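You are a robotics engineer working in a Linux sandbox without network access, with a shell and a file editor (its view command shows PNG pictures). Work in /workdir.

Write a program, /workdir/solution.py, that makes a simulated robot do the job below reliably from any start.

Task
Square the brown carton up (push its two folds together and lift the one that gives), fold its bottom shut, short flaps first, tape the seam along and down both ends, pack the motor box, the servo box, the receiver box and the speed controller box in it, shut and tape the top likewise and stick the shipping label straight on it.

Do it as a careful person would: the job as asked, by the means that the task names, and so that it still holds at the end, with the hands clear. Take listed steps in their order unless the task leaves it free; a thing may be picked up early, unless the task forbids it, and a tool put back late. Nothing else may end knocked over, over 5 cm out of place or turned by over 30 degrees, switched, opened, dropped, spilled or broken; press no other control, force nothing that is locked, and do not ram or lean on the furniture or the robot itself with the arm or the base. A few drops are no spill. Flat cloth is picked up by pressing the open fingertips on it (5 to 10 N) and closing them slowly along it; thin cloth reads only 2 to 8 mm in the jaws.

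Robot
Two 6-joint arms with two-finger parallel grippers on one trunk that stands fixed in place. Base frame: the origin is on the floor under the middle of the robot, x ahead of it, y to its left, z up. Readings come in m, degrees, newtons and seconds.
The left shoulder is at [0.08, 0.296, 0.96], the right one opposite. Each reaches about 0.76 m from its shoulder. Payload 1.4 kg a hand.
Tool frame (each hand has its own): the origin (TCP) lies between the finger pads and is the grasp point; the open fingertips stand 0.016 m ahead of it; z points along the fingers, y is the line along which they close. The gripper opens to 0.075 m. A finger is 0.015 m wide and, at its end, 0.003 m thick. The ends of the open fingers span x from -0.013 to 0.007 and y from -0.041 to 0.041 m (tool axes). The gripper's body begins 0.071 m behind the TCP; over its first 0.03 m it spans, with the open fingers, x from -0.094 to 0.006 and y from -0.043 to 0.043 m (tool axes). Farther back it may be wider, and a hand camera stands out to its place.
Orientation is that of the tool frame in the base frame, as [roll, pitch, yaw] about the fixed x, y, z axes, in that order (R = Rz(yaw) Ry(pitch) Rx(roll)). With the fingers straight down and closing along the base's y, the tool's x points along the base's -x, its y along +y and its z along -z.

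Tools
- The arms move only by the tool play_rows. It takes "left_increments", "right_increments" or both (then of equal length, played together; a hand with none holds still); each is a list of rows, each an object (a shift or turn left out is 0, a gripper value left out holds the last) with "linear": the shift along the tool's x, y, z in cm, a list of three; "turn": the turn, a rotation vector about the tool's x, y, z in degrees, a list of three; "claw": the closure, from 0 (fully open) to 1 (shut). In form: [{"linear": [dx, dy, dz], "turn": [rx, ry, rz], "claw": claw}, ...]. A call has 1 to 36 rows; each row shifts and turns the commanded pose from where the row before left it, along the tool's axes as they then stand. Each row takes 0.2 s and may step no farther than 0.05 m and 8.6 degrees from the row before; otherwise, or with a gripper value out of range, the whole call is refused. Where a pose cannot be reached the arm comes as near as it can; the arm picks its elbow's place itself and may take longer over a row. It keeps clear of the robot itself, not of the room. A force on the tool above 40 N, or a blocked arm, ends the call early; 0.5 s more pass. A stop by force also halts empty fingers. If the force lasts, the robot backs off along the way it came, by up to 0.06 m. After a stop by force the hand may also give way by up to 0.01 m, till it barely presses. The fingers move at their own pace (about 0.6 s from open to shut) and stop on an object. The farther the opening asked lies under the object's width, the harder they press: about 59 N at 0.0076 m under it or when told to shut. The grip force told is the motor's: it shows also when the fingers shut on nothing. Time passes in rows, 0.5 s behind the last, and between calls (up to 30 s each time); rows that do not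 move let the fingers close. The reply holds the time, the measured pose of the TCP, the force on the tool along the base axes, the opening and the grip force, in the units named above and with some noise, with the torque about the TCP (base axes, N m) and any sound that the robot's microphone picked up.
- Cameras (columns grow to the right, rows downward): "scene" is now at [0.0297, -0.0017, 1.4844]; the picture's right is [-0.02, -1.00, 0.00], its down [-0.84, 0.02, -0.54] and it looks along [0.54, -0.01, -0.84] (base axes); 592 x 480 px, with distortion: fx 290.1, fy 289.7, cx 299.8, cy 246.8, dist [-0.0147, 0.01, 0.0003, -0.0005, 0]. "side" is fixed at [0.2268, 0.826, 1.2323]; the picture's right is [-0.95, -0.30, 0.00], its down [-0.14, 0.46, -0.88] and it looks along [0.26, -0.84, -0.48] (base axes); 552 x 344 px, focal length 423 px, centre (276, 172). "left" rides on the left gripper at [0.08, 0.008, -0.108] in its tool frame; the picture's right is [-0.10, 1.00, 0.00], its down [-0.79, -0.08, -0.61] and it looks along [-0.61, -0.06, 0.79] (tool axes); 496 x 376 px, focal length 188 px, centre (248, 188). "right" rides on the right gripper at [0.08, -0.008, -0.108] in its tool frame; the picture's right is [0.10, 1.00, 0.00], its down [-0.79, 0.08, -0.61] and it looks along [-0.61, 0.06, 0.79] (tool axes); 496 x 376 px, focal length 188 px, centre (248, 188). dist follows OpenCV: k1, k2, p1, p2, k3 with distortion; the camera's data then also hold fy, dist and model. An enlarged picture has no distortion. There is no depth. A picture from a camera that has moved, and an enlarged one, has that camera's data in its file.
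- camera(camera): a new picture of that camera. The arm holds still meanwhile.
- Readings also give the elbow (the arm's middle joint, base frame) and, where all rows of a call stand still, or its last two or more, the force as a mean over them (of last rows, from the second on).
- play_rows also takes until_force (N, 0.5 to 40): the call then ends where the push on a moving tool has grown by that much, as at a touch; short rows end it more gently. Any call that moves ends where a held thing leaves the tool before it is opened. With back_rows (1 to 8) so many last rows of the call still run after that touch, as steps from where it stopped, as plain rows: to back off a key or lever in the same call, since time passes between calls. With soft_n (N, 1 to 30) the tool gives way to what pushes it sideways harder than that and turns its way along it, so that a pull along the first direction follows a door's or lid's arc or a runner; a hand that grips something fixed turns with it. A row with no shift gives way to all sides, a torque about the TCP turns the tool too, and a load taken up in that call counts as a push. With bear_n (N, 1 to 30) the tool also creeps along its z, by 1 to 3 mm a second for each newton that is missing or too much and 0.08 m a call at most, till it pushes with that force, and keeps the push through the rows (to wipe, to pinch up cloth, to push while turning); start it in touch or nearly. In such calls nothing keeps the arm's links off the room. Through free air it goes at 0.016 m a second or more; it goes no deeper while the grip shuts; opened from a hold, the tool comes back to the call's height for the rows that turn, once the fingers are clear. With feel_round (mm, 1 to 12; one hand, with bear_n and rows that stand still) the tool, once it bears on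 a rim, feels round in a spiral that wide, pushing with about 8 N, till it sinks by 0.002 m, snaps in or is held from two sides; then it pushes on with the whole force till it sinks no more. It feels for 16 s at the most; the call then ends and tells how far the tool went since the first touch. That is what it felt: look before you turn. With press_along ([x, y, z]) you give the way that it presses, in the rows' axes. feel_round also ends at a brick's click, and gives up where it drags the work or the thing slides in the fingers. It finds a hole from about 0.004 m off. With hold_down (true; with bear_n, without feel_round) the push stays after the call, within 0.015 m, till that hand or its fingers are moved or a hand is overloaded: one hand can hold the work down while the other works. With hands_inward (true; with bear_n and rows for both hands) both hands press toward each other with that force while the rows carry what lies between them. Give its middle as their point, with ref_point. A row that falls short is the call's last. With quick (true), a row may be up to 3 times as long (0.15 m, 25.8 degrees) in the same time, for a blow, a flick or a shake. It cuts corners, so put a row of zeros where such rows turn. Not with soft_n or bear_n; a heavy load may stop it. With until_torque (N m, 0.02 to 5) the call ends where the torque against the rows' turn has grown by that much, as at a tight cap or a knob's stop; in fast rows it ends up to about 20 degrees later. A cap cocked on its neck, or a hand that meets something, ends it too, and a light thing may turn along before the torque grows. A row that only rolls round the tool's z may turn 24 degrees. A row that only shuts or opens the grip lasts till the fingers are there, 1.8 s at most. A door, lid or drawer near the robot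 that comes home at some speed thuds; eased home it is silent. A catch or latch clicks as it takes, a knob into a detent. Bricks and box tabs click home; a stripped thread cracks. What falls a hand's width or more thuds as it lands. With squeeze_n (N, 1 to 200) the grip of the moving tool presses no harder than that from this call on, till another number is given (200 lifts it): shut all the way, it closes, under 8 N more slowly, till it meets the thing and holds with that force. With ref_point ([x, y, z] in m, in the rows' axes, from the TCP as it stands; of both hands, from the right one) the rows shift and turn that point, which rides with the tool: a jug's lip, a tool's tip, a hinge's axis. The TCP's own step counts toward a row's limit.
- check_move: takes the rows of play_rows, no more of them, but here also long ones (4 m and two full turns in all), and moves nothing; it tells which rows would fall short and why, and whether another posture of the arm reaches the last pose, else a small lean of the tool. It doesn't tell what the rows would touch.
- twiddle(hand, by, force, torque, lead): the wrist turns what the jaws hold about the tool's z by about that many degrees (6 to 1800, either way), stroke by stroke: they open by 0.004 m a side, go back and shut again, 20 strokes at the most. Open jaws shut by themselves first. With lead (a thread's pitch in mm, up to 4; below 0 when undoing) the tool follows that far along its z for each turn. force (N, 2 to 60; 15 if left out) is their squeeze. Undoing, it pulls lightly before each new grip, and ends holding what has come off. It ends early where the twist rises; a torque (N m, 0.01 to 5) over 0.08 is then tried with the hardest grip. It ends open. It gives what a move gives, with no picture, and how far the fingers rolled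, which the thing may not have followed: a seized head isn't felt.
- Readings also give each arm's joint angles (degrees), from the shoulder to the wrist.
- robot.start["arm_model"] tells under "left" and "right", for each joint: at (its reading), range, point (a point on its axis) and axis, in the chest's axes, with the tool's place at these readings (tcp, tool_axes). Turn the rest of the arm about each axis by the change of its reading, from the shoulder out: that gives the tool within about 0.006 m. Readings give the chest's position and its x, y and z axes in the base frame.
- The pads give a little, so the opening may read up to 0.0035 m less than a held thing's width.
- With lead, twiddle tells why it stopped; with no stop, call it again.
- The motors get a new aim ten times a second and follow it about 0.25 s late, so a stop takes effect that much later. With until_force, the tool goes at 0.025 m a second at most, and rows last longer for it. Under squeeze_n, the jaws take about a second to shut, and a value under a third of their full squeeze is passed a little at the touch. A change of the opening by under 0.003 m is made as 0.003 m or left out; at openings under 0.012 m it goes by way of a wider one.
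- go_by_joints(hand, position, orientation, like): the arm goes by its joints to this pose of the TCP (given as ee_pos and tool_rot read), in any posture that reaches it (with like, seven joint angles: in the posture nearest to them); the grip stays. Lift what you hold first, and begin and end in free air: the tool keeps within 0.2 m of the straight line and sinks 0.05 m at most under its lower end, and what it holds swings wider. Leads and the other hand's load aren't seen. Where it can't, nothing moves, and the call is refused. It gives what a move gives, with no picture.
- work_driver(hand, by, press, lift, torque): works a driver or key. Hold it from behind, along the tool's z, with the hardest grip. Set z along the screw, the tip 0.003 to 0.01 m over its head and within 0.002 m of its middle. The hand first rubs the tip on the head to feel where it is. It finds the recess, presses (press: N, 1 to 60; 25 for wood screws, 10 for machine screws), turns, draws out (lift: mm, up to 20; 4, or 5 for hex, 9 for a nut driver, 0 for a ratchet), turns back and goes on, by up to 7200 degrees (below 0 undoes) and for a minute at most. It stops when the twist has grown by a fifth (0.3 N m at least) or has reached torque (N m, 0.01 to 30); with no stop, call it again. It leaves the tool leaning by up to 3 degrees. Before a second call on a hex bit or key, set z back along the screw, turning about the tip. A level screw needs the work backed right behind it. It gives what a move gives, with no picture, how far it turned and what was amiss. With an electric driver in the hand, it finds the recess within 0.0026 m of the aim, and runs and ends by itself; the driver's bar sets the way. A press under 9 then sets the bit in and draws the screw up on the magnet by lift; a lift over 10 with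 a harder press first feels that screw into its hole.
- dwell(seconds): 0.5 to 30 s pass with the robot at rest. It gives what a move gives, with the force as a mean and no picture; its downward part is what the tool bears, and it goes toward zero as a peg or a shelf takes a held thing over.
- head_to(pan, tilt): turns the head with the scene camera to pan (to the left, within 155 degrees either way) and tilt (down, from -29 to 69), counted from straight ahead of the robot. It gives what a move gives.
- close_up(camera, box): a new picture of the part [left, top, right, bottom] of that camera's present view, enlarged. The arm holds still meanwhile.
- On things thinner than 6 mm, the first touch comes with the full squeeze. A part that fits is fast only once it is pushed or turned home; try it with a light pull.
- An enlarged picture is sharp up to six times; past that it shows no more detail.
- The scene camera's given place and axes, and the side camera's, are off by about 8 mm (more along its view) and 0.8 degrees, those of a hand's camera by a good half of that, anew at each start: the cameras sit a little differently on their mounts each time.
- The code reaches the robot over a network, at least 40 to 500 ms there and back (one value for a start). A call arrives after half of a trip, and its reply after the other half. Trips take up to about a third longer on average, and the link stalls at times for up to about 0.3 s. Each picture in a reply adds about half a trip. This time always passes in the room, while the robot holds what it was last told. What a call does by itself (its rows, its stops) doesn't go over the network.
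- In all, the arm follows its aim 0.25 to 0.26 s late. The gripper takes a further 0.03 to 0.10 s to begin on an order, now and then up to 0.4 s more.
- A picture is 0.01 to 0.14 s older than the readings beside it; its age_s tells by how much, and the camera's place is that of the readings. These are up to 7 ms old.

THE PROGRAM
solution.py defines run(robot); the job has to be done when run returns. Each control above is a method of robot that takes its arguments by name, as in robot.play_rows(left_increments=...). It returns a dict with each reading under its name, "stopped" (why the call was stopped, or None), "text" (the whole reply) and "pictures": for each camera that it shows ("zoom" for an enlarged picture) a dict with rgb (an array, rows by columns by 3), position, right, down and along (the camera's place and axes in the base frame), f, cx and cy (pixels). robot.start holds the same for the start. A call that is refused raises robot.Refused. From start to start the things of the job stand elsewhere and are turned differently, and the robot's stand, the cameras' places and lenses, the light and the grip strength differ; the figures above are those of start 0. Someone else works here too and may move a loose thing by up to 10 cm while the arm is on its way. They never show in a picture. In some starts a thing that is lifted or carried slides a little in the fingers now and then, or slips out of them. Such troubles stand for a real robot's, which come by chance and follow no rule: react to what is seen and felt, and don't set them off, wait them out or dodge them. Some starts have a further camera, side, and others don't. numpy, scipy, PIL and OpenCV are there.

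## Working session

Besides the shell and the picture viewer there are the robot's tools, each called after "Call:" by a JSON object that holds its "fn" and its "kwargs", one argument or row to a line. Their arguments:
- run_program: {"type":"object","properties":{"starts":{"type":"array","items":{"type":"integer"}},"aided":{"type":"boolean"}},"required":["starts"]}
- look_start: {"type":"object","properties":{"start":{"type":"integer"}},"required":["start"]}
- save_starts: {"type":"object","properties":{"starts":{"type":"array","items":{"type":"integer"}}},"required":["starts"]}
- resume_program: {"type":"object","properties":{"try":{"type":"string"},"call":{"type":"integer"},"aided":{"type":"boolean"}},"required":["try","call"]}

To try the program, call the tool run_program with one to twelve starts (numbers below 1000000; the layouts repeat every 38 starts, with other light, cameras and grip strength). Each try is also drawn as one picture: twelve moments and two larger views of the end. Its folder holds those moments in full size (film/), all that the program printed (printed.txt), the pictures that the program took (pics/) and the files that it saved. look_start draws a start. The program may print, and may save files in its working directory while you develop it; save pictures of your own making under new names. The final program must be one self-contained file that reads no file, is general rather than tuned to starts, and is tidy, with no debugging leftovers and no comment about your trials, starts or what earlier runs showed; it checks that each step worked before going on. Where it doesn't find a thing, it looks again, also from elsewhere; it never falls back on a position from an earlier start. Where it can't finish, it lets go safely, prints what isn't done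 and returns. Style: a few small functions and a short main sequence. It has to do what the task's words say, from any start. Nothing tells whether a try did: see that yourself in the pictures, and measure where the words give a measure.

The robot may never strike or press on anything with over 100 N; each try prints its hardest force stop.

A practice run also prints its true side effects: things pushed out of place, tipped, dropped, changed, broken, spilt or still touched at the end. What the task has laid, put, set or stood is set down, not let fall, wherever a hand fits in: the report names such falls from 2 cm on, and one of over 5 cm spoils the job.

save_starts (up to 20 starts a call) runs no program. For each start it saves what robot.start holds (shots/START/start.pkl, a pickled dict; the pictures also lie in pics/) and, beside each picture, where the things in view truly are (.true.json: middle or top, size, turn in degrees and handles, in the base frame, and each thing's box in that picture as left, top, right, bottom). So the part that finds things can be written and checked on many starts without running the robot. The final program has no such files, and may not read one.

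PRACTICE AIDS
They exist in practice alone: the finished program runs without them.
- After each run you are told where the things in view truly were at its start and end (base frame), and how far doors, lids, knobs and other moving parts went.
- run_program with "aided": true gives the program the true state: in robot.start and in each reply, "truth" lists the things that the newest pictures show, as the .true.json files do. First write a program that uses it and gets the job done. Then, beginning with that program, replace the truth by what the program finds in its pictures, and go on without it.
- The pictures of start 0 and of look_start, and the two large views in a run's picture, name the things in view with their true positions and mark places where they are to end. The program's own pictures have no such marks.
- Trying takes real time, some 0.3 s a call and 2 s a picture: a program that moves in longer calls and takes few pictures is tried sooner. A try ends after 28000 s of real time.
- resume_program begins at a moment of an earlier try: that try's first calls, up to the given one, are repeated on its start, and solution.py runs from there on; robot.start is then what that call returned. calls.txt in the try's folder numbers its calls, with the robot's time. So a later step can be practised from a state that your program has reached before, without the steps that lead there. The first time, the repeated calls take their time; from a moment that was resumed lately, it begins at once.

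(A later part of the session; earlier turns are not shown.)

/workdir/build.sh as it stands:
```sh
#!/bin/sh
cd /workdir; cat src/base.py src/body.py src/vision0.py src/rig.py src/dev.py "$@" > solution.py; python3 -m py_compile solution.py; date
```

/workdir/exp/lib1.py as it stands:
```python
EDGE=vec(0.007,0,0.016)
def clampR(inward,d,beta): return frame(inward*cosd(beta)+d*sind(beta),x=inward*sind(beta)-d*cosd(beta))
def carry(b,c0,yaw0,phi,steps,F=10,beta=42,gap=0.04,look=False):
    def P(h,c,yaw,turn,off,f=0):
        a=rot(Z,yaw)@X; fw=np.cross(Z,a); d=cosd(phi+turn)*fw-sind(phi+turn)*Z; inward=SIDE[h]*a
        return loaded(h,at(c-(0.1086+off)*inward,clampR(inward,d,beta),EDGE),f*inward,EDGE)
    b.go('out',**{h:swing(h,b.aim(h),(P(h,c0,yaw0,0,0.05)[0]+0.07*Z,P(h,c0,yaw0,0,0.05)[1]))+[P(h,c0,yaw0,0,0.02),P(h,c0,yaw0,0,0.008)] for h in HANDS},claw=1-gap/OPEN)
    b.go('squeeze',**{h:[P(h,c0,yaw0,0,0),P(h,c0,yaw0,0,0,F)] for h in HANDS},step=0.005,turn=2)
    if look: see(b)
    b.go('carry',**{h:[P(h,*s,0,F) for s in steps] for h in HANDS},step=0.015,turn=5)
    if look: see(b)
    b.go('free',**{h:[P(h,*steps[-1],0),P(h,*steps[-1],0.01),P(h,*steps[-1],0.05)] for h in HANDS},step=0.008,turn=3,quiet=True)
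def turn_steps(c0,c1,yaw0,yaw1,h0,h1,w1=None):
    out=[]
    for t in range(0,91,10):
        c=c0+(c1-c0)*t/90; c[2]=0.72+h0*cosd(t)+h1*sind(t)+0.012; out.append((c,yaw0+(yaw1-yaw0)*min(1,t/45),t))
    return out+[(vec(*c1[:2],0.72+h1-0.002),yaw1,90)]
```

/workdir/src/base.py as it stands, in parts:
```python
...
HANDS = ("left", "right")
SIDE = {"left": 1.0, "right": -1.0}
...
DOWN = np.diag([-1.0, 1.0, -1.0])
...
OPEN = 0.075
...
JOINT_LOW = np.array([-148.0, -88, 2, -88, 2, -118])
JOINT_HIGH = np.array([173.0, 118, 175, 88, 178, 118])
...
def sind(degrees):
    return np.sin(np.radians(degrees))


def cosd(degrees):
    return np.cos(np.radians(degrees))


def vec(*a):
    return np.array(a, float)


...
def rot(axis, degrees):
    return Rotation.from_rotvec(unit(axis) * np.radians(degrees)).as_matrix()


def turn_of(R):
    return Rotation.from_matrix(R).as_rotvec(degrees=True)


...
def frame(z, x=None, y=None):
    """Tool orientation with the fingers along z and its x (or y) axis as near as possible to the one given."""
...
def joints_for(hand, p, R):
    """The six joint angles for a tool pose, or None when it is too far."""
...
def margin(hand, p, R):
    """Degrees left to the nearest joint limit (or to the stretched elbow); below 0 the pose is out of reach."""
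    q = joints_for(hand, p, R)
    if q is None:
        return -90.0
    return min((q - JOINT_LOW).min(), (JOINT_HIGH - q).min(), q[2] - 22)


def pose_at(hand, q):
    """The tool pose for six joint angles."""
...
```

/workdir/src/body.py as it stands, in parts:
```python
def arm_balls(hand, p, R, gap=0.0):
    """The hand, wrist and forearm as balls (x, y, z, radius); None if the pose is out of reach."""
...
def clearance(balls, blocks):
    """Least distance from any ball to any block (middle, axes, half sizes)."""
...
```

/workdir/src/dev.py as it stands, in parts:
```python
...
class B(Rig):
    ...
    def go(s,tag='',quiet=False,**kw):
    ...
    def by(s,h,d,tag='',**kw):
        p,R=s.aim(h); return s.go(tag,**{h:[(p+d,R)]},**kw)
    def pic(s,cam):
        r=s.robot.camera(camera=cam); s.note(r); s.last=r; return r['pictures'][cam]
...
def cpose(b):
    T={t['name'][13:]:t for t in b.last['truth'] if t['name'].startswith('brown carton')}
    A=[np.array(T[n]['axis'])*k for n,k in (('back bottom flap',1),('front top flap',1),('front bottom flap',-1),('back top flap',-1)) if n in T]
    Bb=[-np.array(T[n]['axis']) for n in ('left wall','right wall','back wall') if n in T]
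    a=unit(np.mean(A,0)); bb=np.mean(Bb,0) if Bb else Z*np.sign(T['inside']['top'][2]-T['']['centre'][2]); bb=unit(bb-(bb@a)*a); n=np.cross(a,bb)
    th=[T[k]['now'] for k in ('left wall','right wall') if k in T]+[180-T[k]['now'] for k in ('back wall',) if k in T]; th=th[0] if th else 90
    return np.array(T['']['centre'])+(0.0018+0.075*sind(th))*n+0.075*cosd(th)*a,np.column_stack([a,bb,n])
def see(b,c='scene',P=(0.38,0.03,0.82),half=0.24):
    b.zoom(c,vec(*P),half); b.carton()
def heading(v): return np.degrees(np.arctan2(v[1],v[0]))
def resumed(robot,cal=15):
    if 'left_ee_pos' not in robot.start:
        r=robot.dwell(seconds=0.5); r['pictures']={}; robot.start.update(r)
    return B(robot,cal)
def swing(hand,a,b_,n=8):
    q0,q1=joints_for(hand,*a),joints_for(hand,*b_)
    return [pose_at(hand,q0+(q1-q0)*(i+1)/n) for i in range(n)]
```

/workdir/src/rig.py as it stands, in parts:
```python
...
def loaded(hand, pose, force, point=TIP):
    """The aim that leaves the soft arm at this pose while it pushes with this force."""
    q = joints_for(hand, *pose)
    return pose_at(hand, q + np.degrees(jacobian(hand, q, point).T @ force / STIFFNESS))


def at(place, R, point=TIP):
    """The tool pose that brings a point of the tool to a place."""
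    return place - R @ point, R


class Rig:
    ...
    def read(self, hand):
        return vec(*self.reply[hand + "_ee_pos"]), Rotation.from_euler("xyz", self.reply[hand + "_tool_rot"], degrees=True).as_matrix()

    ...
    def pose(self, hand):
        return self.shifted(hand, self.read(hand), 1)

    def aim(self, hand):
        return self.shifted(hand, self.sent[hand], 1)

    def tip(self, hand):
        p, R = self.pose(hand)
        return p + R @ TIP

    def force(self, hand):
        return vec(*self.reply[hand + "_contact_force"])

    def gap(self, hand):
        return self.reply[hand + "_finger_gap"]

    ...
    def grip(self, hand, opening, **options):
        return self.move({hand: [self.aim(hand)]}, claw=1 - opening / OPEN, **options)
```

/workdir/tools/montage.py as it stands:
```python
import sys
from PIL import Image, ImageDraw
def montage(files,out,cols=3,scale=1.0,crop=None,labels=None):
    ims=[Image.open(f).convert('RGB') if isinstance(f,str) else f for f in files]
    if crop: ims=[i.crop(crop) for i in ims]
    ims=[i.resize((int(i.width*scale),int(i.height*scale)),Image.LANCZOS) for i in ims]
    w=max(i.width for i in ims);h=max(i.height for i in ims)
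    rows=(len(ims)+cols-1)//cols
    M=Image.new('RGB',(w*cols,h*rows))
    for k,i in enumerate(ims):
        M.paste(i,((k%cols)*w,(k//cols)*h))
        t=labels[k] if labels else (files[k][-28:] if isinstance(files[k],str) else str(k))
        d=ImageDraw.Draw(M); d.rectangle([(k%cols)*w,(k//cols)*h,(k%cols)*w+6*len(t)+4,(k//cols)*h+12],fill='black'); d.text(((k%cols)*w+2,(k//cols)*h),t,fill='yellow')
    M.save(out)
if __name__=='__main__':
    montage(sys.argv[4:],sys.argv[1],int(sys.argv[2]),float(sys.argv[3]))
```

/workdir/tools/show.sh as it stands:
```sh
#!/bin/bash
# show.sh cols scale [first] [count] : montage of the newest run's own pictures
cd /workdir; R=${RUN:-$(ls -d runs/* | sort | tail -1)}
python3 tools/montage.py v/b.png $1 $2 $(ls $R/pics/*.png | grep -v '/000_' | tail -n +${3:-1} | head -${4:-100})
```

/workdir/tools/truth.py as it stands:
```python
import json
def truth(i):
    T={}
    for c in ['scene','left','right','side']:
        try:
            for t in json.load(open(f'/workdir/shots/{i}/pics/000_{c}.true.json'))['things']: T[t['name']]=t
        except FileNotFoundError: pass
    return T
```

```bash
cd /workdir; cat > exp/e10.py <<'E'
def run(robot):
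    b=B(robot)
    I=b.T['brown carton inside']; yaw=I['yaw']; a=rot(Z,yaw)@X; bb=np.cross(Z,a)
    C=vec(*I['top'][:2],0.72)+0.045*bb
    def P(h,p,N,R=DOWN): return loaded(h,at(p,R),-N*Z)
    def drag(h,p,N,R=DOWN,d=a):
        b.go('on',**{h:[P(h,p+0.04*Z,0,R),P(h,p+0.005*Z,0,R)]},claw=1,quiet=True)
        b.go('press',**{h:[P(h,p,N,R)]},step=0.004,quiet=True); t0=b.tip(h)
        for k in (0.01,0.02,0.04):
            b.go('drag',**{h:[P(h,p+k*d,N,R)]},step=0.004,quiet=True); r=robot.dwell(seconds=0.5); print('      tip',((b.tip(h)-t0)*1000).round(1),'mean',r[h+'_mean force'])
        b.go('up',**{h:[P(h,p+0.04*Z,0,R)]},quiet=True)
    H=C+0.2*a+0.009*Z
    b.go('on',right=[P('right',H+0.04*Z,0),P('right',H+0.005*Z,0)],claw=1,quiet=True); b.go('hold',right=[P('right',H,25)],step=0.004)
    print('left wall'); drag('left',C-0.07*a+0.008*Z,8)
    print('left wall edge'); drag('left',C-0.07*a+0.008*Z,8,rot(bb,-42)@rot(Z,-60)@DOWN)
    print('left flap'); drag('left',C-0.07*a-0.08*bb+0.008*Z,8)
    print('back wall'); drag('left',C+0.055*a+0.011*Z,8)
    see(b)
E
./build.sh exp/lib1.py exp/e10.py
```

```text
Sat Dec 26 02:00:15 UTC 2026
```

Call:
{"fn": "run_program", "kwargs": {
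  "starts": [15],
  "aided": true
}}

```text
start 15: the program ran to its end; ended at 61 s after 39 calls; force stops 1, the hardest at 42 N; side effects: spares carton back is still touched; picture: runs/025_start15/film.png
truly, at the start (base frame, m): brown carton middle [0.373, 0.127, 0.722], turned -94.0 degrees; motor box middle [0.569, -0.27, 0.739], turned -101.0 degrees; brown carton inside top [0.328, 0.13, 0.798], turned -94.0 degrees; servo box middle [0.447, -0.374, 0.735], turned 75.0 degrees; receiver box middle [0.429, -0.224, 0.732], turned 34.0 degrees; speed controller box middle [0.54, -0.132, 0.734], turned -75.0 degrees; shipping label middle [0.555, 0.377, 0.795], turned -91.0 degrees; brown carton left wall middle [0.375, 0.157, 0.728], turned to 2.0 degrees (shut 90.0, open 0.0); brown carton left bottom flap middle [0.29, 0.162, 0.728], turned to 0.0 degrees (shut 90.0, open 0.0); brown carton front bottom flap middle [0.284, 0.133, 0.722], turned to 0.0 degrees (shut 90.0, open 0.0); brown carton left top flap middle [0.46, 0.152, 0.728], turned to 0.0 degrees (shut 90.0, open 0.0); brown carton front top flap middle [0.462, 0.122, 0.722], turned to 0.0 degrees (shut 90.0, open 0.0); brown carton back wall middle [0.364, -0.022, 0.731], turned to 178.0 degrees (shut 90.0, open 0.0); brown carton back bottom flap middle [0.275, -0.017, 0.731], turned to 0.0 degrees (shut 90.0, open 0.0); brown carton back top flap middle [0.452, -0.028, 0.731], turned to 0.0 degrees (shut 90.0, open 0.0); brown carton right wall middle [0.362, -0.053, 0.724], turned to 2.0 degrees (shut 90.0, open 0.0)
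truly, at the end (base frame, m): brown carton middle [0.37, 0.125, 0.724], turned -93.0 degrees; motor box middle [0.569, -0.27, 0.739], turned -101.0 degrees; brown carton inside top [0.325, 0.126, 0.8], turned -93.0 degrees; servo box middle [0.447, -0.374, 0.735], turned 75.0 degrees; receiver box middle [0.429, -0.224, 0.732], turned 34.0 degrees; speed controller box middle [0.54, -0.132, 0.734], turned -75.0 degrees; shipping label middle [0.555, 0.377, 0.795], turned -91.0 degrees; brown carton back wall middle [0.362, -0.024, 0.73], turned to 178.0 degrees (shut 90.0, open 0.0); brown carton back bottom flap middle [0.274, -0.02, 0.73], turned to 0.0 degrees (shut 90.0, open 0.0); brown carton left wall middle [0.371, 0.155, 0.731], turned to 2.0 degrees (shut 90.0, open 0.0); brown carton back top flap middle [0.451, -0.029, 0.73], turned to 0.0 degrees (shut 90.0, open 0.0); brown carton front bottom flap middle [0.281, 0.13, 0.724], turned to 0.1 degrees (shut 90.0, open 0.0); brown carton front top flap middle [0.459, 0.121, 0.724], turned to 0.1 degrees (shut 90.0, open 0.0); brown carton left bottom flap middle [0.286, 0.16, 0.731], turned to 0.2 degrees (shut 90.0, open 0.0); brown carton left top flap middle [0.456, 0.151, 0.731], turned to 0.0 degrees (shut 90.0, open 0.0); label feeder middle [0.581, 0.376, 0.757], turned -91.0 degrees
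truly, parts that move: brown carton left wall turns from 90 (shut) to 0 (open) degrees: 2 at the start, 2 to 2 on the way, 2 at the end; brown carton left bottom flap turns from 90 (shut) to 0 (open) degrees: 0 at the start, 0 to 0.5 on the way, 0.2 at the end; brown carton front bottom flap turns from 90 (shut) to 0 (open) degrees: 0 at the start, -0.1 to 0.1 on the way, 0.1 at the end; brown carton left top flap turns from 90 (shut) to 0 (open) degrees: 0 at the start, 0 to 0 on the way, 0 at the end; brown carton front top flap turns from 90 (shut) to 0 (open) degrees: 0 at the start, 0 to 0.1 on the way, 0.1 at the end; brown carton back wall turns from 90 (shut) to 0 (open) degrees: 178 at the start, 178 to 178 on the way, 178 at the end; brown carton back bottom flap turns from 90 (shut) to 0 (open) degrees: 0 at the start, 0 to 0 on the way, 0 at the end; brown carton back top flap turns from 90 (shut) to 0 (open) degrees: 0 at the start, 0 to 0 on the way, 0 at the end
hold r t=5.4 at [ 0.356  -0.0739  0.7446] err [-8.   1.6 12.2] rot [0.7 2.5 0.3] F [1.0, 0.6, 25.1] gap 0.0 
left wall
      tip [-0.8 -2.5 -1.2] mean [-0.64, 3.52, 14.8]
      tip [-0.8 -3.7 -0.8] mean [-0.34, 6.04, 14.81]
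      tip [-2.  -6.  -0.3] mean [0.53, 10.65, 15.41]
left wall edge
      tip [-0.8 -2.2 -1.7] mean [1.86, 11.12, 22.66]
      tip [-3.6 -3.7 -3.1] mean [0.51, 15.47, 29.46]
    ['stopped in row 4 (left hand): the force on the tool passed its limit at 42 N (the readings are from after the stop); the commanded']
drag l t=31.0 at [0.3721 0.2037 0.7427] err [-2.7 25.7 11.6] rot [3.  2.6 1.9] F [0.9, 4.2, 16.9] gap 0.0 STOP
      tip [-3.8 -4.  -1.3] mean [0.78, 3.87, 15.64]
left flap
      tip [-0.6 -2.   0.4] mean [1.44, 4.02, 19.27]
      tip [-1.2 -2.7  0.4] mean [2.0, 6.13, 23.01]
      tip [-1.8 -4.7  0.7] mean [2.95, 10.11, 21.86]
back wall
    ['left hand out of reach, approached as far as the arm can: row 2 (row 2: the arm would meet the other arm; short by 0.003 m and 0.0']
drag l t=53.1 at [0.3617 0.0719 0.7477] err [-6.2  9.   5. ] rot [-0.   1.2 -0.7] F [0.2, 4.6, 17.4] gap 0.0 STOP
      tip [-0.2 -0.5  0.1] mean [-0.09, 3.87, 17.0]
    ['left hand out of reach, approached as far as the arm can: row 1 (row 1: the arm would meet the other arm; short by 0.003 m and 0.0']
drag l t=55.5 at [0.3617 0.0719 0.7476] err [-5.4 18.9  5. ] rot [-0.1  1.2 -0.7] F [-0.4, 4.1, 16.3] gap 0.0 STOP
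      tip [-0.2 -0.5 -0. ] mean [0.14, 3.57, 17.19]
    ['left hand out of reach, approached as far as the arm can: row 1 (row 1: the arm would meet the other arm; short by 0.004 m and 0.0']
drag l t=57.9 at [0.3617 0.0719 0.7476] err [-4.  38.7  5.3] rot [-0.1  1.2 -0.7] F [0.1, 3.4, 17.4] gap 0.0 STOP
      tip [-0.2 -0.5 -0. ] mean [0.44, 3.56, 17.23]
    ['the left forearm leant on something, up to 5 N']
   carton ([0.37, 0.125, 0.724], -93.0, 1) {'left wall': 2.0, 'right wall': 2.0}
```

```bash
cd /workdir; cat > exp/e13.py <<'E'
def run(robot):
    b=resumed(robot)
    see(b); c,A=cpose(b); yaw=heading(A[:,0]); print(c,yaw)
    b.go('park',right=[(vec(0.36,-0.12,0.95),rot(X,15)@DOWN)],left=[(vec(0.36,0.32,0.93),rot(X,-10)@DOWN)],quiet=True)
    a,bb,n=A.T
    beta,phi=55,48
    def Q(h,dz,off,f=0):
        fw=np.cross(Z,a); d=cosd(phi)*fw-sind(phi)*Z; inward=SIDE[h]*a
        return loaded(h,at(c+(0.066+dz)*Z+0.004*a-(0.1086+off)*inward,clampR(inward,d,beta),EDGE),f*inward,EDGE)
    b.go('out',**{h:swing(h,b.aim(h),Q(h,0.04,0.05))+[Q(h,0,0.02),Q(h,0,0.0)] for h in HANDS},claw=1,quiet=True)
    for dz,F in ((0,6),(0,12),(0.02,12),(0.04,12),(0,12)):
        b.go('sq',**{h:[Q(h,dz,0,F)] for h in HANDS},step=0.005,quiet=True)
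        print(dz,F,*[(A.T@(b.pose(h)[0]+b.pose(h)[1]@EDGE-c)*1000).round(1) for h in HANDS],b.force('left'),b.force('right')); see(b)
    b.go('off',**{h:[Q(h,0,0),Q(h,0,0.02),Q(h,0.05,0.06)] for h in HANDS},step=0.01,quiet=True); see(b)
E
./build.sh exp/lib1.py exp/e13.py
```

```text
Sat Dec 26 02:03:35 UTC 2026
```

Call:
{"fn": "resume_program", "kwargs": {
  "try": "runs/015_start15",
  "call": 15,
  "aided": true
}}

```text
start 15: the program ran to its end; ended at 57 s after 16 calls; force stops 0; side effects: none; picture: runs/026_start15/film.png
truly, at the start (base frame, m): brown carton middle [0.373, 0.127, 0.722], turned -94.0 degrees; motor box middle [0.569, -0.27, 0.739], turned -101.0 degrees; brown carton inside top [0.328, 0.13, 0.798], turned -94.0 degrees; servo box middle [0.447, -0.374, 0.735], turned 75.0 degrees; receiver box middle [0.429, -0.224, 0.732], turned 34.0 degrees; speed controller box middle [0.54, -0.132, 0.734], turned -75.0 degrees; shipping label middle [0.555, 0.377, 0.795], turned -91.0 degrees; brown carton left wall middle [0.375, 0.157, 0.728], turned to 2.0 degrees (shut 90.0, open 0.0); brown carton left bottom flap middle [0.29, 0.162, 0.728], turned to 0.0 degrees (shut 90.0, open 0.0); brown carton front bottom flap middle [0.284, 0.133, 0.722], turned to 0.0 degrees (shut 90.0, open 0.0); brown carton left top flap middle [0.46, 0.152, 0.728], turned to 0.0 degrees (shut 90.0, open 0.0); brown carton front top flap middle [0.462, 0.122, 0.722], turned to 0.0 degrees (shut 90.0, open 0.0); brown carton back wall middle [0.364, -0.022, 0.731], turned to 178.0 degrees (shut 90.0, open 0.0); brown carton back bottom flap middle [0.275, -0.017, 0.731], turned to 0.0 degrees (shut 90.0, open 0.0); brown carton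 back top flap middle [0.452, -0.028, 0.731], turned to 0.0 degrees (shut 90.0, open 0.0); brown carton right wall middle [0.362, -0.053, 0.724], turned to 2.0 degrees (shut 90.0, open 0.0)
truly, at the end (base frame, m): brown carton middle [0.372, 0.144, 0.722], turned -94.0 degrees; motor box middle [0.569, -0.27, 0.739], turned -101.0 degrees; servo box middle [0.447, -0.374, 0.735], turned 75.0 degrees; receiver box middle [0.429, -0.224, 0.732], turned 34.0 degrees; speed controller box middle [0.54, -0.132, 0.734], turned -75.0 degrees; shipping label middle [0.555, 0.377, 0.795], turned -91.0 degrees; brown carton left wall middle [0.378, 0.223, 0.794], turned to 68.2 degrees (shut 90.0, open 0.0); brown carton left bottom flap middle [0.293, 0.229, 0.794], turned to -0.0 degrees (shut 90.0, open 0.0); brown carton right wall middle [0.363, 0.01, 0.793], turned to 68.2 degrees (shut 90.0, open 0.0); brown carton left top flap middle [0.462, 0.216, 0.794], turned to 1.2 degrees (shut 90.0, open 0.0); brown carton right bottom flap middle [0.278, 0.016, 0.792], turned to -0.0 degrees (shut 90.0, open 0.0); brown carton back wall middle [0.369, 0.089, 0.865], turned to 111.8 degrees (shut 90.0, open 0.0); brown carton right top flap middle [0.448, 0.004, 0.792], turned to -0.0 degrees (shut 90.0, open 0.0); brown carton back bottom flap middle [0.28, 0.095, 0.865], turned to 0.0 degrees (shut 90.0, open 0.0); brown carton back top flap middle [0.457, 0.083, 0.865], turned to 0.0 degrees (shut 90.0, open 0.0); brown carton front bottom flap middle [0.284, 0.15, 0.722], turned to 0.3 degrees (shut 90.0, open 0.0)
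truly, parts that move: brown carton left wall turns from 90 (shut) to 0 (open) degrees: 2 at the start, 2 to 86.4 on the way, 68.2 at the end; brown carton left bottom flap turns from 90 (shut) to 0 (open) degrees: 0 at the start, 0 to 0 on the way, -0 at the end; brown carton front bottom flap turns from 90 (shut) to 0 (open) degrees: 0 at the start, 0 to 0.4 on the way, 0.3 at the end; brown carton left top flap turns from 90 (shut) to 0 (open) degrees: 0 at the start, 0 to 1.2 on the way, 1.2 at the end; brown carton front top flap turns from 90 (shut) to 0 (open) degrees: 0 at the start, 0 to 0 on the way, 0 at the end; brown carton back wall turns from 90 (shut) to 0 (open) degrees: 178 at the start, 93.6 to 178 on the way, 111.8 at the end; brown carton back bottom flap turns from 90 (shut) to 0 (open) degrees: 0 at the start, 0 to 0 on the way, 0 at the end; brown carton back top flap turns from 90 (shut) to 0 (open) degrees: 0 at the start, 0 to 0 on the way, 0 at the end
   carton ([0.368, 0.11, 0.722], -95.0, 0) {'left wall': 86.4, 'right wall': 86.4}
[0.3676 0.1053 0.7987] -95.14276455788425
!! margin out right -2.0 [ 37.1128  11.6663 152.5952 -36.6934  86.7922 120.0333]
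!! margin sq right -2.0 [ 37.378   11.6112 152.3614 -38.9122  84.2392 120.0332]
0 6 [-103.3   -1.2   66.3] [111.2   1.6  69.1] [ 2.6  6.3 -1.7] [ 0.1 -2.7  1.1]
   carton ([0.372, 0.11, 0.722], -93.0, 0) {'left wall': 85.6, 'right wall': 85.6}
!! margin sq right -2.0 [ 37.6432  11.5561 152.1277 -41.1309  81.6863 120.0331]
0 12 [-95.1  -9.1  73.2] [101.   -3.1  81.9] [ 1.3  2.4 -0.2] [-1.9 -2.4 -0.5]
   carton ([0.374, 0.119, 0.754], -91.0, 18) {'left wall': 63.4, 'right wall': 63.4}
!! margin sq right -2.0 [ 37.6432   6.1072 150.8836 -34.3936  81.6863 120.0331]
0.02 12 [-91.1 -12.1  94.5] [ 95.9  -5.5 108.4] [-0.2  0.1 -3.6] [ 0.8  0.6 -3.1]
   carton ([0.37, 0.142, 0.722], -94.0, 0) {'left wall': 76.7, 'right wall': 76.7}
!! margin sq right -2.0 [ 37.6432   1.2479 149.1765 -27.7796  81.6863 120.0331]
0.04 12 [-90.6 -12.6 114.3] [ 96.   -5.7 129.2] [-0.1  0.1 -3.3] [ 0.2 -0.6 -3. ]
   carton ([0.37, 0.142, 0.722], -94.0, 0) {'left wall': 76.7, 'right wall': 76.7}
!! margin sq right -2.0 [ 37.6432  11.5561 152.1277 -41.1309  81.6863 120.0331]
0 12 [-88.  -12.9  80.6] [95.1 -4.4 89.2] [-0.5  0.7  5. ] [-1.2 -0.9  3.4]
   carton ([0.37, 0.142, 0.722], -94.0, 0) {'left wall': 75.7, 'right wall': 75.7}
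!! margin off right -2.0 [ 37.1128  11.6663 152.5952 -36.6934  86.7922 120.0333]
   carton ([0.372, 0.144, 0.722], -94.0, 0) {'left wall': 68.2, 'right wall': 68.2}
```

```bash
cd /workdir; cat > tools/k6.py <<'E'
exec(open('/workdir/tools/common.py').read())
import itertools
def panels(c,A,bend=0):
    """c centre, A=(a,b,n); the held flap (end -b, wall +n) left out"""
    P=[(c+A@vec(s*0.1068,0,0),A,vec(0.002,0.123,0.075)) for s in (-1,1)]
    P+=[(c+A@vec(0,0,-0.0767),A,vec(0.105,0.1265,0.002)),(c+A@vec(0,0.038,0.0767),A,vec(0.105,0.0885,0.002))]
    return P
def hold(c,A,psi,bend,flip,along=0,r=0.056):
    a,b,n=A.T; out=-b*cosd(bend)+n*sind(bend); nn=n*cosd(bend)+b*sind(bend)
    p=c-0.0505*b+0.0767*n+r*out+along*a
    R=frame(-out*cosd(psi)+a*sind(psi),y=flip*nn)
    return (p,R),(c-0.0505*b+0.0767*n+0.038*out,np.column_stack([a,out,nn]),vec(0.105,0.038,0.002))
def lying(x,y,yaw): return vec(x,y,0.7985),rot(Z,yaw)
def standing(x,y,yaw): return vec(x,y,0.8465),rot(Z,yaw)@rot(X,-90)
def check(h,c,A,psi,bend,flip,gap=0.004):
    P,F=hold(c,A,psi,bend,flip); m=margin(h,*P)
    if m<0: return m,0
    Bs=arm_balls(h,*P,gap); return m,min(clearance(Bs,panels(c,A)),clearance(Bs[14:],[F]))
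if __name__=='__main__':
  for x0,y0 in ((0.38,0.05),(0.38,0.12),(0.44,0.05),(0.44,0.12),(0.5,0.05),(0.44,-0.05)):
    best=[]
    for h,psi,bend,flip in itertools.product(HANDS,range(-60,61,10),(0,15,30,45),(1,-1)):
        m0,c0=check(h,*lying(x0,y0,-90),psi,bend,flip,0.03)
        if m0<3 or c0<0.002: continue
        m1={yaw:check(h,*standing(0.41,0,yaw),psi,-10,flip)[0] for yaw in (-90,-120,-150)}
        best.append((bend,h,psi,flip,round(m0),round(c0*1000),{k:round(v) for k,v in m1.items()}))
    print(x0,y0); 
    for t in sorted(best,key=lambda t:(t[0],-t[4]))[:7]: print('   ',t)
E
python3 tools/k6.py
```

```text
0.38 0.05
    (0, 'right', 0, -1, 4, 42, {-90: -90, -120: -90, -150: -90})
    (15, 'right', -20, -1, 30, 43, {-90: 22, -120: 29, -150: 29})
    (15, 'right', -30, -1, 25, 29, {-90: 34, -120: 46, -150: 46})
    (15, 'left', 10, 1, 23, 43, {-90: -90, -120: -90, -150: -90})
    (15, 'right', -10, -1, 21, 43, {-90: -90, -120: 8, -150: 9})
    (15, 'left', 0, 1, 16, 42, {-90: -90, -120: -90, -150: 6})
    (15, 'left', 20, 1, 16, 43, {-90: 22, -120: 1, -150: -90})
0.38 0.12
    (0, 'right', -10, -1, 12, 43, {-90: -90, -120: 8, -150: 9})
    (0, 'right', -20, -1, 6, 43, {-90: 22, -120: 29, -150: 29})
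    (0, 'right', 0, -1, 4, 42, {-90: -90, -120: -90, -150: -90})
    (15, 'right', -30, -1, 36, 29, {-90: 34, -120: 46, -150: 46})
    (15, 'right', -20, -1, 29, 43, {-90: 22, -120: 29, -150: 29})
    (15, 'right', -40, -1, 24, 21, {-90: 45, -120: 62, -150: 63})
    (15, 'right', -10, -1, 20, 43, {-90: -90, -120: 8, -150: 9})
0.44 0.05
    (0, 'right', 0, -1, 7, 42, {-90: -90, -120: -90, -150: -90})
    (0, 'right', 10, -1, 4, 34, {-90: -90, -120: -90, -150: -90})
    (15, 'right', -20, -1, 35, 43, {-90: 22, -120: 29, -150: 29})
    (15, 'right', -10, -1, 29, 43, {-90: -90, -120: 8, -150: 9})
    (15, 'left', 10, 1, 27, 43, {-90: -90, -120: -90, -150: -90})
    (15, 'left', 0, 1, 24, 42, {-90: -90, -120: -90, -150: 6})
    (15, 'right', -30, -1, 24, 29, {-90: 34, -120: 46, -150: 46})
0.44 0.12
    (0, 'right', -10, -1, 14, 43, {-90: -90, -120: 8, -150: 9})
    (0, 'right', 0, -1, 11, 42, {-90: -90, -120: -90, -150: -90})
    (0, 'right', -20, -1, 8, 43, {-90: 22, -120: 29, -150: 29})
    (0, 'right', -30, -1, 3, 29, {-90: 34, -120: 46, -150: 46})
    (0, 'right', 0, 1, 3, 42, {-90: -5, -120: -36, -150: -55})
    (15, 'right', -20, -1, 36, 43, {-90: 22, -120: 29, -150: 29})
    (15, 'right', -30, -1, 34, 29, {-90: 34, -120: 46, -150: 46})
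0.5 0.05
    (0, 'right', 10, -1, 11, 34, {-90: -90, -120: -90, -150: -90})
    (0, 'right', 0, -1, 10, 42, {-90: -90, -120: -90, -150: -90})
    (0, 'left', -20, 1, 5, 17, {-90: -90, -120: -90, -150: 19})
    (0, 'right', -10, -1, 5, 43, {-90: -90, -120: 8, -150: 9})
    (15, 'right', -10, -1, 36, 43, {-90: -90, -120: 8, -150: 9})
    (15, 'right', -20, -1, 34, 43, {-90: 22, -120: 29, -150: 29})
    (15, 'left', 0, 1, 32, 42, {-90: -90, -120: -90, -150: 6})
0.44 -0.05
    (0, 'left', 0, 1, 7, 42, {-90: -90, -120: -90, -150: 6})
    (0, 'left', -10, 1, 4, 34, {-90: -90, -120: -90, -150: 13})
    (15, 'left', 20, 1, 35, 43, {-90: 22, -120: 1, -150: -90})
    (15, 'left', 10, 1, 29, 43, {-90: -90, -120: -90, -150: -90})
    (15, 'right', -10, -1, 27, 43, {-90: -90, -120: 8, -150: 9})
    (15, 'left', 30, 1, 24, 29, {-90: 34, -120: 7, -150: -90})
    (15, 'right', 0, -1, 24, 42, {-90: -90, -120: -90, -150: -90})
```

```bash
cd /workdir; cat >> exp/lib1.py <<'E'
def hold(c,A,psi,bend,flip=-1,r=0.056):
    a,b,n=A.T; out=-b*cosd(bend)+n*sind(bend); nn=n*cosd(bend)+b*sind(bend)
    return c-0.0505*b+0.0767*n+r*out,frame(-out*cosd(psi)+a*sind(psi),y=flip*nn)
E
cat > exp/e14.py <<'E'
def run(robot):
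    b=resumed(robot)
    see(b); c,A=cpose(b); yaw=heading(A[:,0]); print(c,yaw)
    p,R=hold(c,A,-25,10); p0=hold(c,A,-25,0)[0]+0.005*A[:,0]; pre=(p0-0.06*R[:,2],R)
    b.go('park',right=[(vec(0.36,-0.12,0.97),rot(X,15)@DOWN)],left=[(vec(0.30,0.45,0.95),DOWN)],quiet=True)
    b.go('pre',right=swing('right',b.aim('right'),(pre[0]+0.05*Z-0.05*Y,R))+[pre,(p0,R)],claw=1-0.04/OPEN)
    see(b); b.grip('right',0); see(b); print(b.gap('right'))
    def P(t,lift=0.012):
        u=t/90; y=yaw+(-150-yaw)*u**2; Ak=rot(Z,y)@rot(X,-t)
        ck=c+(vec(0.41,0,0)-c)*u; ck[2]=0.72+0.0785*cosd(t)+0.1265*sind(t)+lift
        return hold(ck,Ak,-25,10-25*u)
    for seg in ((0,15),(30,45),(60,75),(90,)):
        b.go('turn',right=[P(t) for t in seg],step=0.02,turn=5); see(b)
    b.go('down',right=[P(90,0)],step=0.01); see(b)
    b.go('up',right=[hold(vec(0.41,0,0.8465),rot(Z,-150)@rot(X,-90),-25,0)],step=0.01); see(b)
    b.grip('right',0.04); b.by('right',-0.05*b.aim('right')[1][:,2]); see(b)
E
./build.sh exp/lib1.py exp/e14.py
```

```text
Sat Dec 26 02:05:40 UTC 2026
```

Call:
{"fn": "resume_program", "kwargs": {
  "try": "runs/015_start15",
  "call": 15,
  "aided": true
}}

```text
start 15: the program ran to its end; ended at 63 s after 22 calls; force stops 0; side effects: none; picture: runs/027_start15/film.png
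truly, at the start (base frame, m): brown carton middle [0.373, 0.127, 0.722], turned -94.0 degrees; motor box middle [0.569, -0.27, 0.739], turned -101.0 degrees; brown carton inside top [0.328, 0.13, 0.798], turned -94.0 degrees; servo box middle [0.447, -0.374, 0.735], turned 75.0 degrees; receiver box middle [0.429, -0.224, 0.732], turned 34.0 degrees; speed controller box middle [0.54, -0.132, 0.734], turned -75.0 degrees; shipping label middle [0.555, 0.377, 0.795], turned -91.0 degrees; brown carton left wall middle [0.375, 0.157, 0.728], turned to 2.0 degrees (shut 90.0, open 0.0); brown carton left bottom flap middle [0.29, 0.162, 0.728], turned to 0.0 degrees (shut 90.0, open 0.0); brown carton front bottom flap middle [0.284, 0.133, 0.722], turned to 0.0 degrees (shut 90.0, open 0.0); brown carton left top flap middle [0.46, 0.152, 0.728], turned to 0.0 degrees (shut 90.0, open 0.0); brown carton front top flap middle [0.462, 0.122, 0.722], turned to 0.0 degrees (shut 90.0, open 0.0); brown carton back wall middle [0.364, -0.022, 0.731], turned to 178.0 degrees (shut 90.0, open 0.0); brown carton back bottom flap middle [0.275, -0.017, 0.731], turned to 0.0 degrees (shut 90.0, open 0.0); brown carton back top flap middle [0.452, -0.028, 0.731], turned to 0.0 degrees (shut 90.0, open 0.0); brown carton right wall middle [0.362, -0.053, 0.724], turned to 2.0 degrees (shut 90.0, open 0.0)
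truly, at the end (base frame, m): brown carton middle [0.354, 0.13, 0.722], turned -103.0 degrees; motor box middle [0.569, -0.27, 0.739], turned -101.0 degrees; servo box middle [0.447, -0.374, 0.735], turned 75.0 degrees; receiver box middle [0.429, -0.224, 0.732], turned 34.0 degrees; speed controller box middle [0.54, -0.132, 0.734], turned -75.0 degrees; shipping label middle [0.555, 0.377, 0.795], turned -91.0 degrees; brown carton right top flap middle [0.412, 0.005, 0.798], turned to -0.0 degrees (shut 90.0, open 0.0); brown carton back top flap middle [0.44, 0.107, 0.875], turned to 0.0 degrees (shut 90.0, open 0.0); brown carton right wall middle [0.329, 0.025, 0.799], turned to 89.1 degrees (shut 90.0, open 0.0); brown carton left bottom flap middle [0.296, 0.252, 0.799], turned to -0.0 degrees (shut 90.0, open 0.0); brown carton back wall middle [0.354, 0.128, 0.875], turned to 90.9 degrees (shut 90.0, open 0.0); brown carton left wall middle [0.379, 0.233, 0.799], turned to 89.1 degrees (shut 90.0, open 0.0); brown carton right bottom flap middle [0.247, 0.044, 0.798], turned to -0.0 degrees (shut 90.0, open 0.0); brown carton back bottom flap middle [0.267, 0.148, 0.875], turned to 1.1 degrees (shut 90.0, open 0.0); brown carton left top flap middle [0.461, 0.212, 0.799], turned to 1.2 degrees (shut 90.0, open 0.0); brown carton front top flap middle [0.441, 0.109, 0.722], turned to 0.1 degrees (shut 90.0, open 0.0)
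truly, parts that move: brown carton left wall turns from 90 (shut) to 0 (open) degrees: 2 at the start, 2 to 89.2 on the way, 89.1 at the end; brown carton left bottom flap turns from 90 (shut) to 0 (open) degrees: 0 at the start, 0 to 0 on the way, -0 at the end; brown carton front bottom flap turns from 90 (shut) to 0 (open) degrees: 0 at the start, 0 to 0.4 on the way, 0.4 at the end; brown carton left top flap turns from 90 (shut) to 0 (open) degrees: 0 at the start, 0 to 1.2 on the way, 1.2 at the end; brown carton front top flap turns from 90 (shut) to 0 (open) degrees: 0 at the start, 0 to 0.1 on the way, 0.1 at the end; brown carton back wall turns from 90 (shut) to 0 (open) degrees: 178 at the start, 90.8 to 178 on the way, 90.9 at the end; brown carton back bottom flap turns from 90 (shut) to 0 (open) degrees: 0 at the start, 0 to 1.1 on the way, 1.1 at the end; brown carton back top flap turns from 90 (shut) to 0 (open) degrees: 0 at the start, 0 to 0 on the way, 0 at the end
   carton ([0.368, 0.11, 0.722], -95.0, 0) {'left wall': 86.4, 'right wall': 86.4}
[0.3676 0.1053 0.7987] -95.14276455788425
    ["right hand out of reach, approached as far as the arm can: row 27 (row 27: the arm would meet the robot's body; short by 0.012 m a", "stopped in row 27 (right hand): the arm was blocked (arm near the robot's body); the commanded pose is now the measured one"]
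pre r t=43.5 at [0.205  0.0575 0.9129] err [-56.1 -52.4  37.6] rot [ 0.2 -0.1  0.1] F [0.1, 2.0, -2.4] gap 0.04 STOP
   carton ([0.354, 0.13, 0.722], -103.0, 0) {'left wall': 89.1, 'right wall': 89.1}
   carton ([0.354, 0.13, 0.722], -103.0, 0) {'left wall': 89.1, 'right wall': 89.1}
0.0
turn r t=48.4 at [0.2949 0.0971 0.9477] err [ 1.  -0.1  0.1] rot [-0.7 -0.2  0.2] F [0.0, 3.6, -2.0] gap 0.0 
   carton ([0.354, 0.13, 0.722], -103.0, 0) {'left wall': 89.1, 'right wall': 89.1}
turn r t=50.9 at [0.3669 0.0592 1.0057] err [-0.3 -0.8  1. ] rot [-0.4 -0.4  0.1] F [-1.9, -5.1, -2.6] gap 0.0 
   carton ([0.354, 0.13, 0.722], -103.0, 0) {'left wall': 89.1, 'right wall': 89.1}
turn r t=53.8 at [ 0.4304 -0.008   0.9945] err [ 0.8 -0.4  1. ] rot [-0.  -0.3 -0. ] F [-4.6, -4.5, -2.1] gap 0.0 
   carton ([0.354, 0.13, 0.722], -103.0, 0) {'left wall': 89.1, 'right wall': 89.1}
turn r t=55.9 at [ 0.4413 -0.0552  0.9648] err [ 0.1 -1.3  1.7] rot [-0.3 -0.1  0.1] F [-5.4, -4.9, -3.3] gap 0.0 
   carton ([0.354, 0.13, 0.722], -103.0, 0) {'left wall': 89.1, 'right wall': 89.1}
down r t=57.7 at [ 0.4416 -0.0553  0.9541] err [ 0.5 -1.4  3. ] rot [-0.3 -0.1  0.1] F [0.5, 1.4, 1.4] gap 0.0 
   carton ([0.354, 0.13, 0.722], -103.0, 0) {'left wall': 89.1, 'right wall': 89.1}
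up r t=59.6 at [ 0.4485 -0.0663  0.9532] err [0.2 0.1 0.2] rot [-0.3  0.2 -0. ] F [-2.2, -0.6, -1.5] gap 0.0 
   carton ([0.354, 0.13, 0.722], -103.0, 0) {'left wall': 89.1, 'right wall': 89.1}
 r t=62.5 at [ 0.4312 -0.0762  0.9995] err [1.2 0.8 1.2] rot [-0.4  0.2  0. ] F [-0.6, -0.4, -3.6] gap 0.04 
   carton ([0.354, 0.13, 0.722], -103.0, 0) {'left wall': 89.1, 'right wall': 89.1}
```

```bash
cd /workdir; tools/show.sh 3 0.85 4 9
```

```text
(no output)
```

View /workdir/v/b.png

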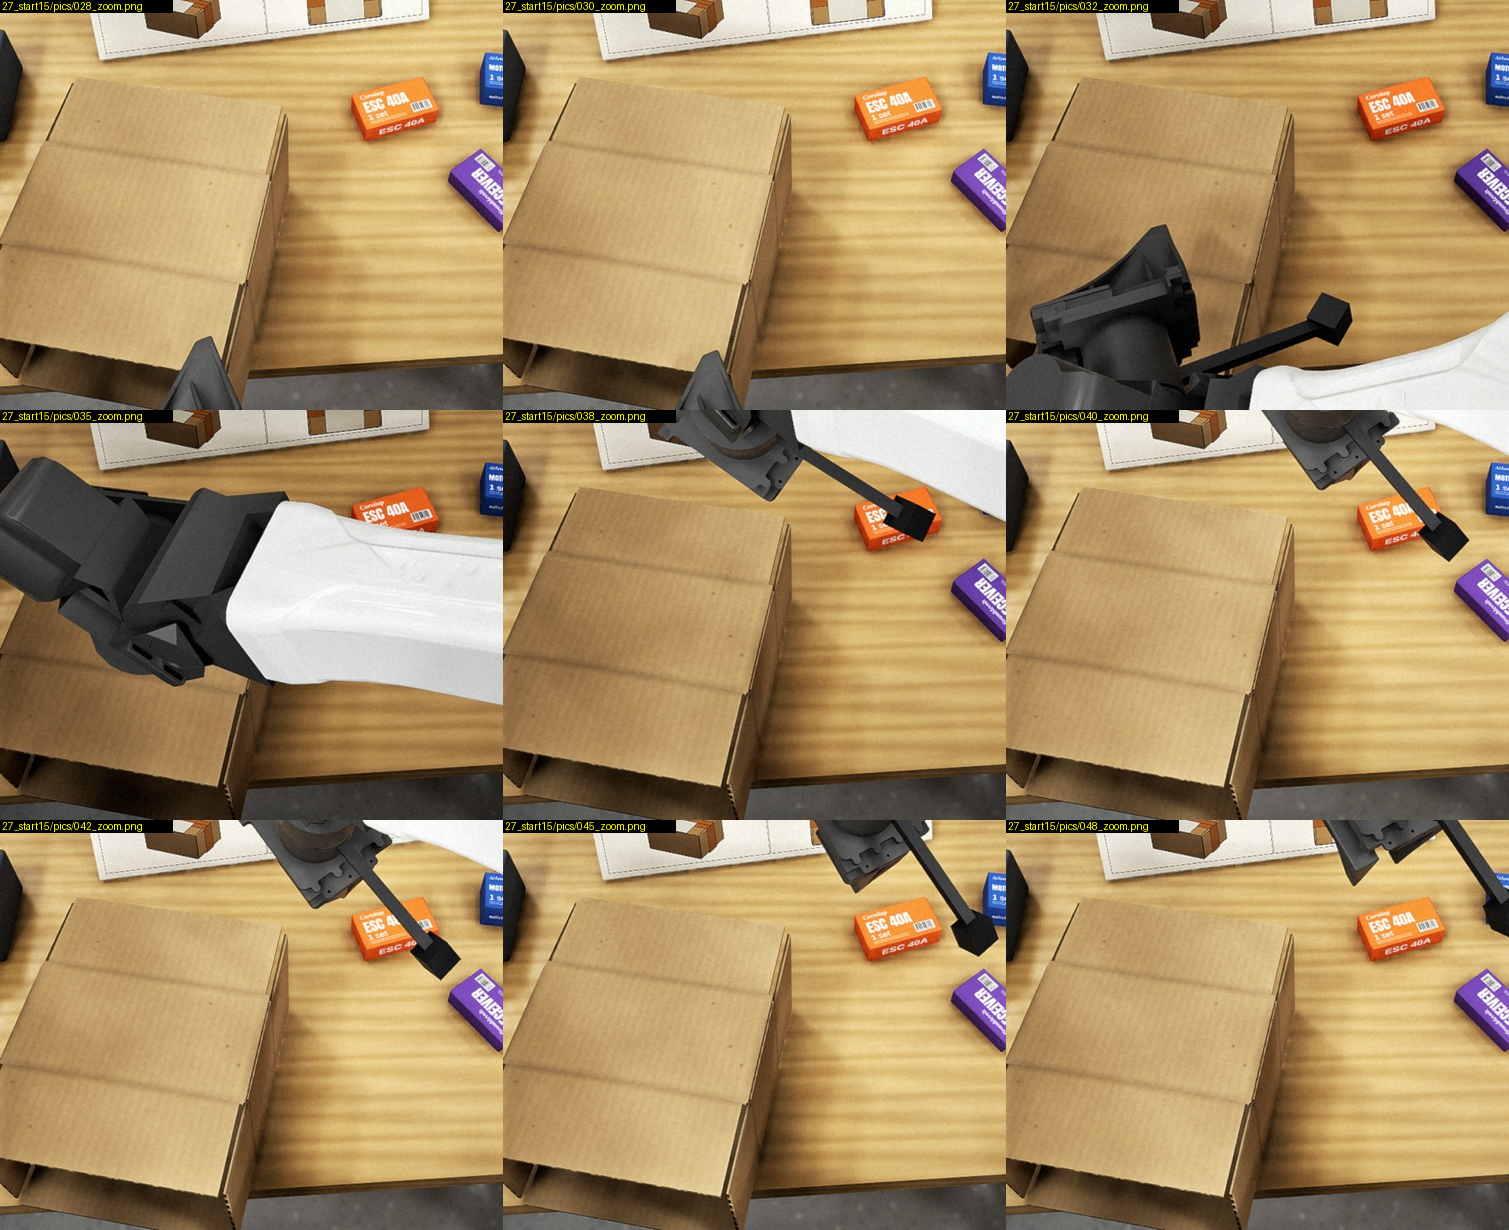

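```bash
cd /workdir; cat > exp/e15.py <<'E'
def run(robot):
    b=B(robot); rng=np.random.default_rng(0); out=[]
    b.go('park',right=[(vec(0.33,-0.3,0.95),DOWN)],left=[(vec(0.25,0.6,0.95),DOWN)],quiet=True,claw=0.5)
    h='right'; q0=joints_for(h,*b.sent[h]); n=0
    while n<170:
        q=rng.uniform(JOINT_LOW+3,JOINT_HIGH-3); q[0]=rng.uniform(-20,100)
        p,R=pose_at(h,q); q2=joints_for(h,p,R)
        if q2 is None or np.abs(q2-q).max()>1 or q[2]<25: continue
        Bs=arm_balls(h,p,R,0.04)
        if (Bs[:,2]-Bs[:,3]).min()<0.73 or p[0]<0.0 or p[2]>1.25: continue
        if clearance(Bs,[(vec(0,0,0.5),np.eye(3),vec(0.15,0.45,0.35)),(vec(0,0,1),np.eye(3),vec(0.04,0.05,0.6))])>0.01: continue
        way=[pose_at(h,q0+(q-q0)*t) for t in np.linspace(0,1,31)[1:]]; rows=[]; p0,R0=b.sent[h]
        for p,R in way:
            rows.append({"linear":(100*R0.T@(p-p0)).tolist(),"turn":turn_of(R0.T@R).tolist()}); p0,R0=p,R
        try: r=robot.check_move(right_increments=rows)
        except robot.Refused as e: print(e); continue
        n+=1; out.append((q0,q,r['text']))
        if n<4: print(r['text'][:900])
    pickle.dump(out,open('body.pkl','wb'))
    b.pic('side'); b.go('look',left=[(vec(0.35,0.25,1.05),rot(Z,100)@rot(Y,35)@DOWN)]); b.pic('left')
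    robot.head_to(pan=0,tilt=69); b.pic('scene')
E
./build.sh exp/e15.py
```

```text
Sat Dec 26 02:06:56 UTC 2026
```

Call:
{"fn": "run_program", "kwargs": {
  "starts": [15]
}}

```text
start 15: the program ran to its end; ended at 65 s after 176 calls; force stops 0; side effects: none; picture: runs/028_start15/film.png
truly, at the start (base frame, m): brown carton middle [0.373, 0.127, 0.722], turned -94.0 degrees; motor box middle [0.569, -0.27, 0.739], turned -101.0 degrees; brown carton inside top [0.328, 0.13, 0.798], turned -94.0 degrees; servo box middle [0.447, -0.374, 0.735], turned 75.0 degrees; receiver box middle [0.429, -0.224, 0.732], turned 34.0 degrees; speed controller box middle [0.54, -0.132, 0.734], turned -75.0 degrees; shipping label middle [0.555, 0.377, 0.795], turned -91.0 degrees; brown carton left wall middle [0.375, 0.157, 0.728], turned to 2.0 degrees (shut 90.0, open 0.0); brown carton left bottom flap middle [0.29, 0.162, 0.728], turned to 0.0 degrees (shut 90.0, open 0.0); brown carton front bottom flap middle [0.284, 0.133, 0.722], turned to 0.0 degrees (shut 90.0, open 0.0); brown carton left top flap middle [0.46, 0.152, 0.728], turned to 0.0 degrees (shut 90.0, open 0.0); brown carton front top flap middle [0.462, 0.122, 0.722], turned to 0.0 degrees (shut 90.0, open 0.0); brown carton back wall middle [0.364, -0.022, 0.731], turned to 178.0 degrees (shut 90.0, open 0.0); brown carton back bottom flap middle [0.275, -0.017, 0.731], turned to 0.0 degrees (shut 90.0, open 0.0); brown carton back top flap middle [0.452, -0.028, 0.731], turned to 0.0 degrees (shut 90.0, open 0.0); brown carton right wall middle [0.362, -0.053, 0.724], turned to 2.0 degrees (shut 90.0, open 0.0)
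truly, at the end (base frame, m): brown carton middle [0.373, 0.127, 0.722], turned -94.0 degrees; motor box middle [0.569, -0.27, 0.739], turned -101.0 degrees; brown carton inside top [0.328, 0.13, 0.798], turned -94.0 degrees; servo box middle [0.447, -0.374, 0.735], turned 75.0 degrees; receiver box middle [0.429, -0.224, 0.732], turned 34.0 degrees; speed controller box middle [0.54, -0.132, 0.734], turned -75.0 degrees; shipping label middle [0.555, 0.377, 0.795], turned -91.0 degrees; brown carton right wall middle [0.362, -0.053, 0.724], turned to 2.0 degrees (shut 90.0, open 0.0); brown carton right bottom flap middle [0.277, -0.047, 0.724], turned to -0.0 degrees (shut 90.0, open 0.0); brown carton right top flap middle [0.447, -0.058, 0.724], turned to -0.0 degrees (shut 90.0, open 0.0); brown carton back wall middle [0.364, -0.022, 0.731], turned to 178.0 degrees (shut 90.0, open 0.0); red tape gun middle [0.516, 0.576, 0.749], turned 6.0 degrees; brown carton back bottom flap middle [0.275, -0.017, 0.731], turned to 0.0 degrees (shut 90.0, open 0.0); brown carton back top flap middle [0.452, -0.028, 0.731], turned to 0.0 degrees (shut 90.0, open 0.0); label feeder middle [0.581, 0.376, 0.757], turned -91.0 degrees; brown carton left bottom flap middle [0.29, 0.162, 0.728], turned to 0.0 degrees (shut 90.0, open 0.0)
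truly, parts that move: brown carton left wall turns from 90 (shut) to 0 (open) degrees: 2 at the start, 2 to 2 on the way, 2 at the end; brown carton left bottom flap turns from 90 (shut) to 0 (open) degrees: 0 at the start, 0 to 0 on the way, 0 at the end; brown carton front bottom flap turns from 90 (shut) to 0 (open) degrees: 0 at the start, 0 to 0 on the way, 0 at the end; brown carton left top flap turns from 90 (shut) to 0 (open) degrees: 0 at the start, 0 to 0 on the way, 0 at the end; brown carton front top flap turns from 90 (shut) to 0 (open) degrees: 0 at the start, 0 to 0 on the way, 0 at the end; brown carton back wall turns from 90 (shut) to 0 (open) degrees: 178 at the start, 178 to 178 on the way, 178 at the end; brown carton back bottom flap turns from 90 (shut) to 0 (open) degrees: 0 at the start, 0 to 0 on the way, 0 at the end; brown carton back top flap turns from 90 (shut) to 0 (open) degrees: 0 at the start, 0 to 0 on the way, 0 at the end
right hand would fall short: row 29, 30 (row 29: the arm would meet the robot's body; short by 0.002 m and 5.0 degrees; no clear posture reaches the last pose from here; it does with the tool turned by [-9.0, 2.0, 12.0] degrees about the base axes)
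every row is in reach
every row is in reach
    ['left hand out of reach, approached as far as the arm can: row 5 (row 5: joint 4 at its end (1 is at the shoulder); short by 0.025 ']
look l t=62.5 at [0.2777 0.5068 0.975 ] err [-72.3 256.8 -75. ] rot [ 22.8 -18.9 -70.8] F [2.4, 2.6, 1.3] gap 0.038 STOP
```

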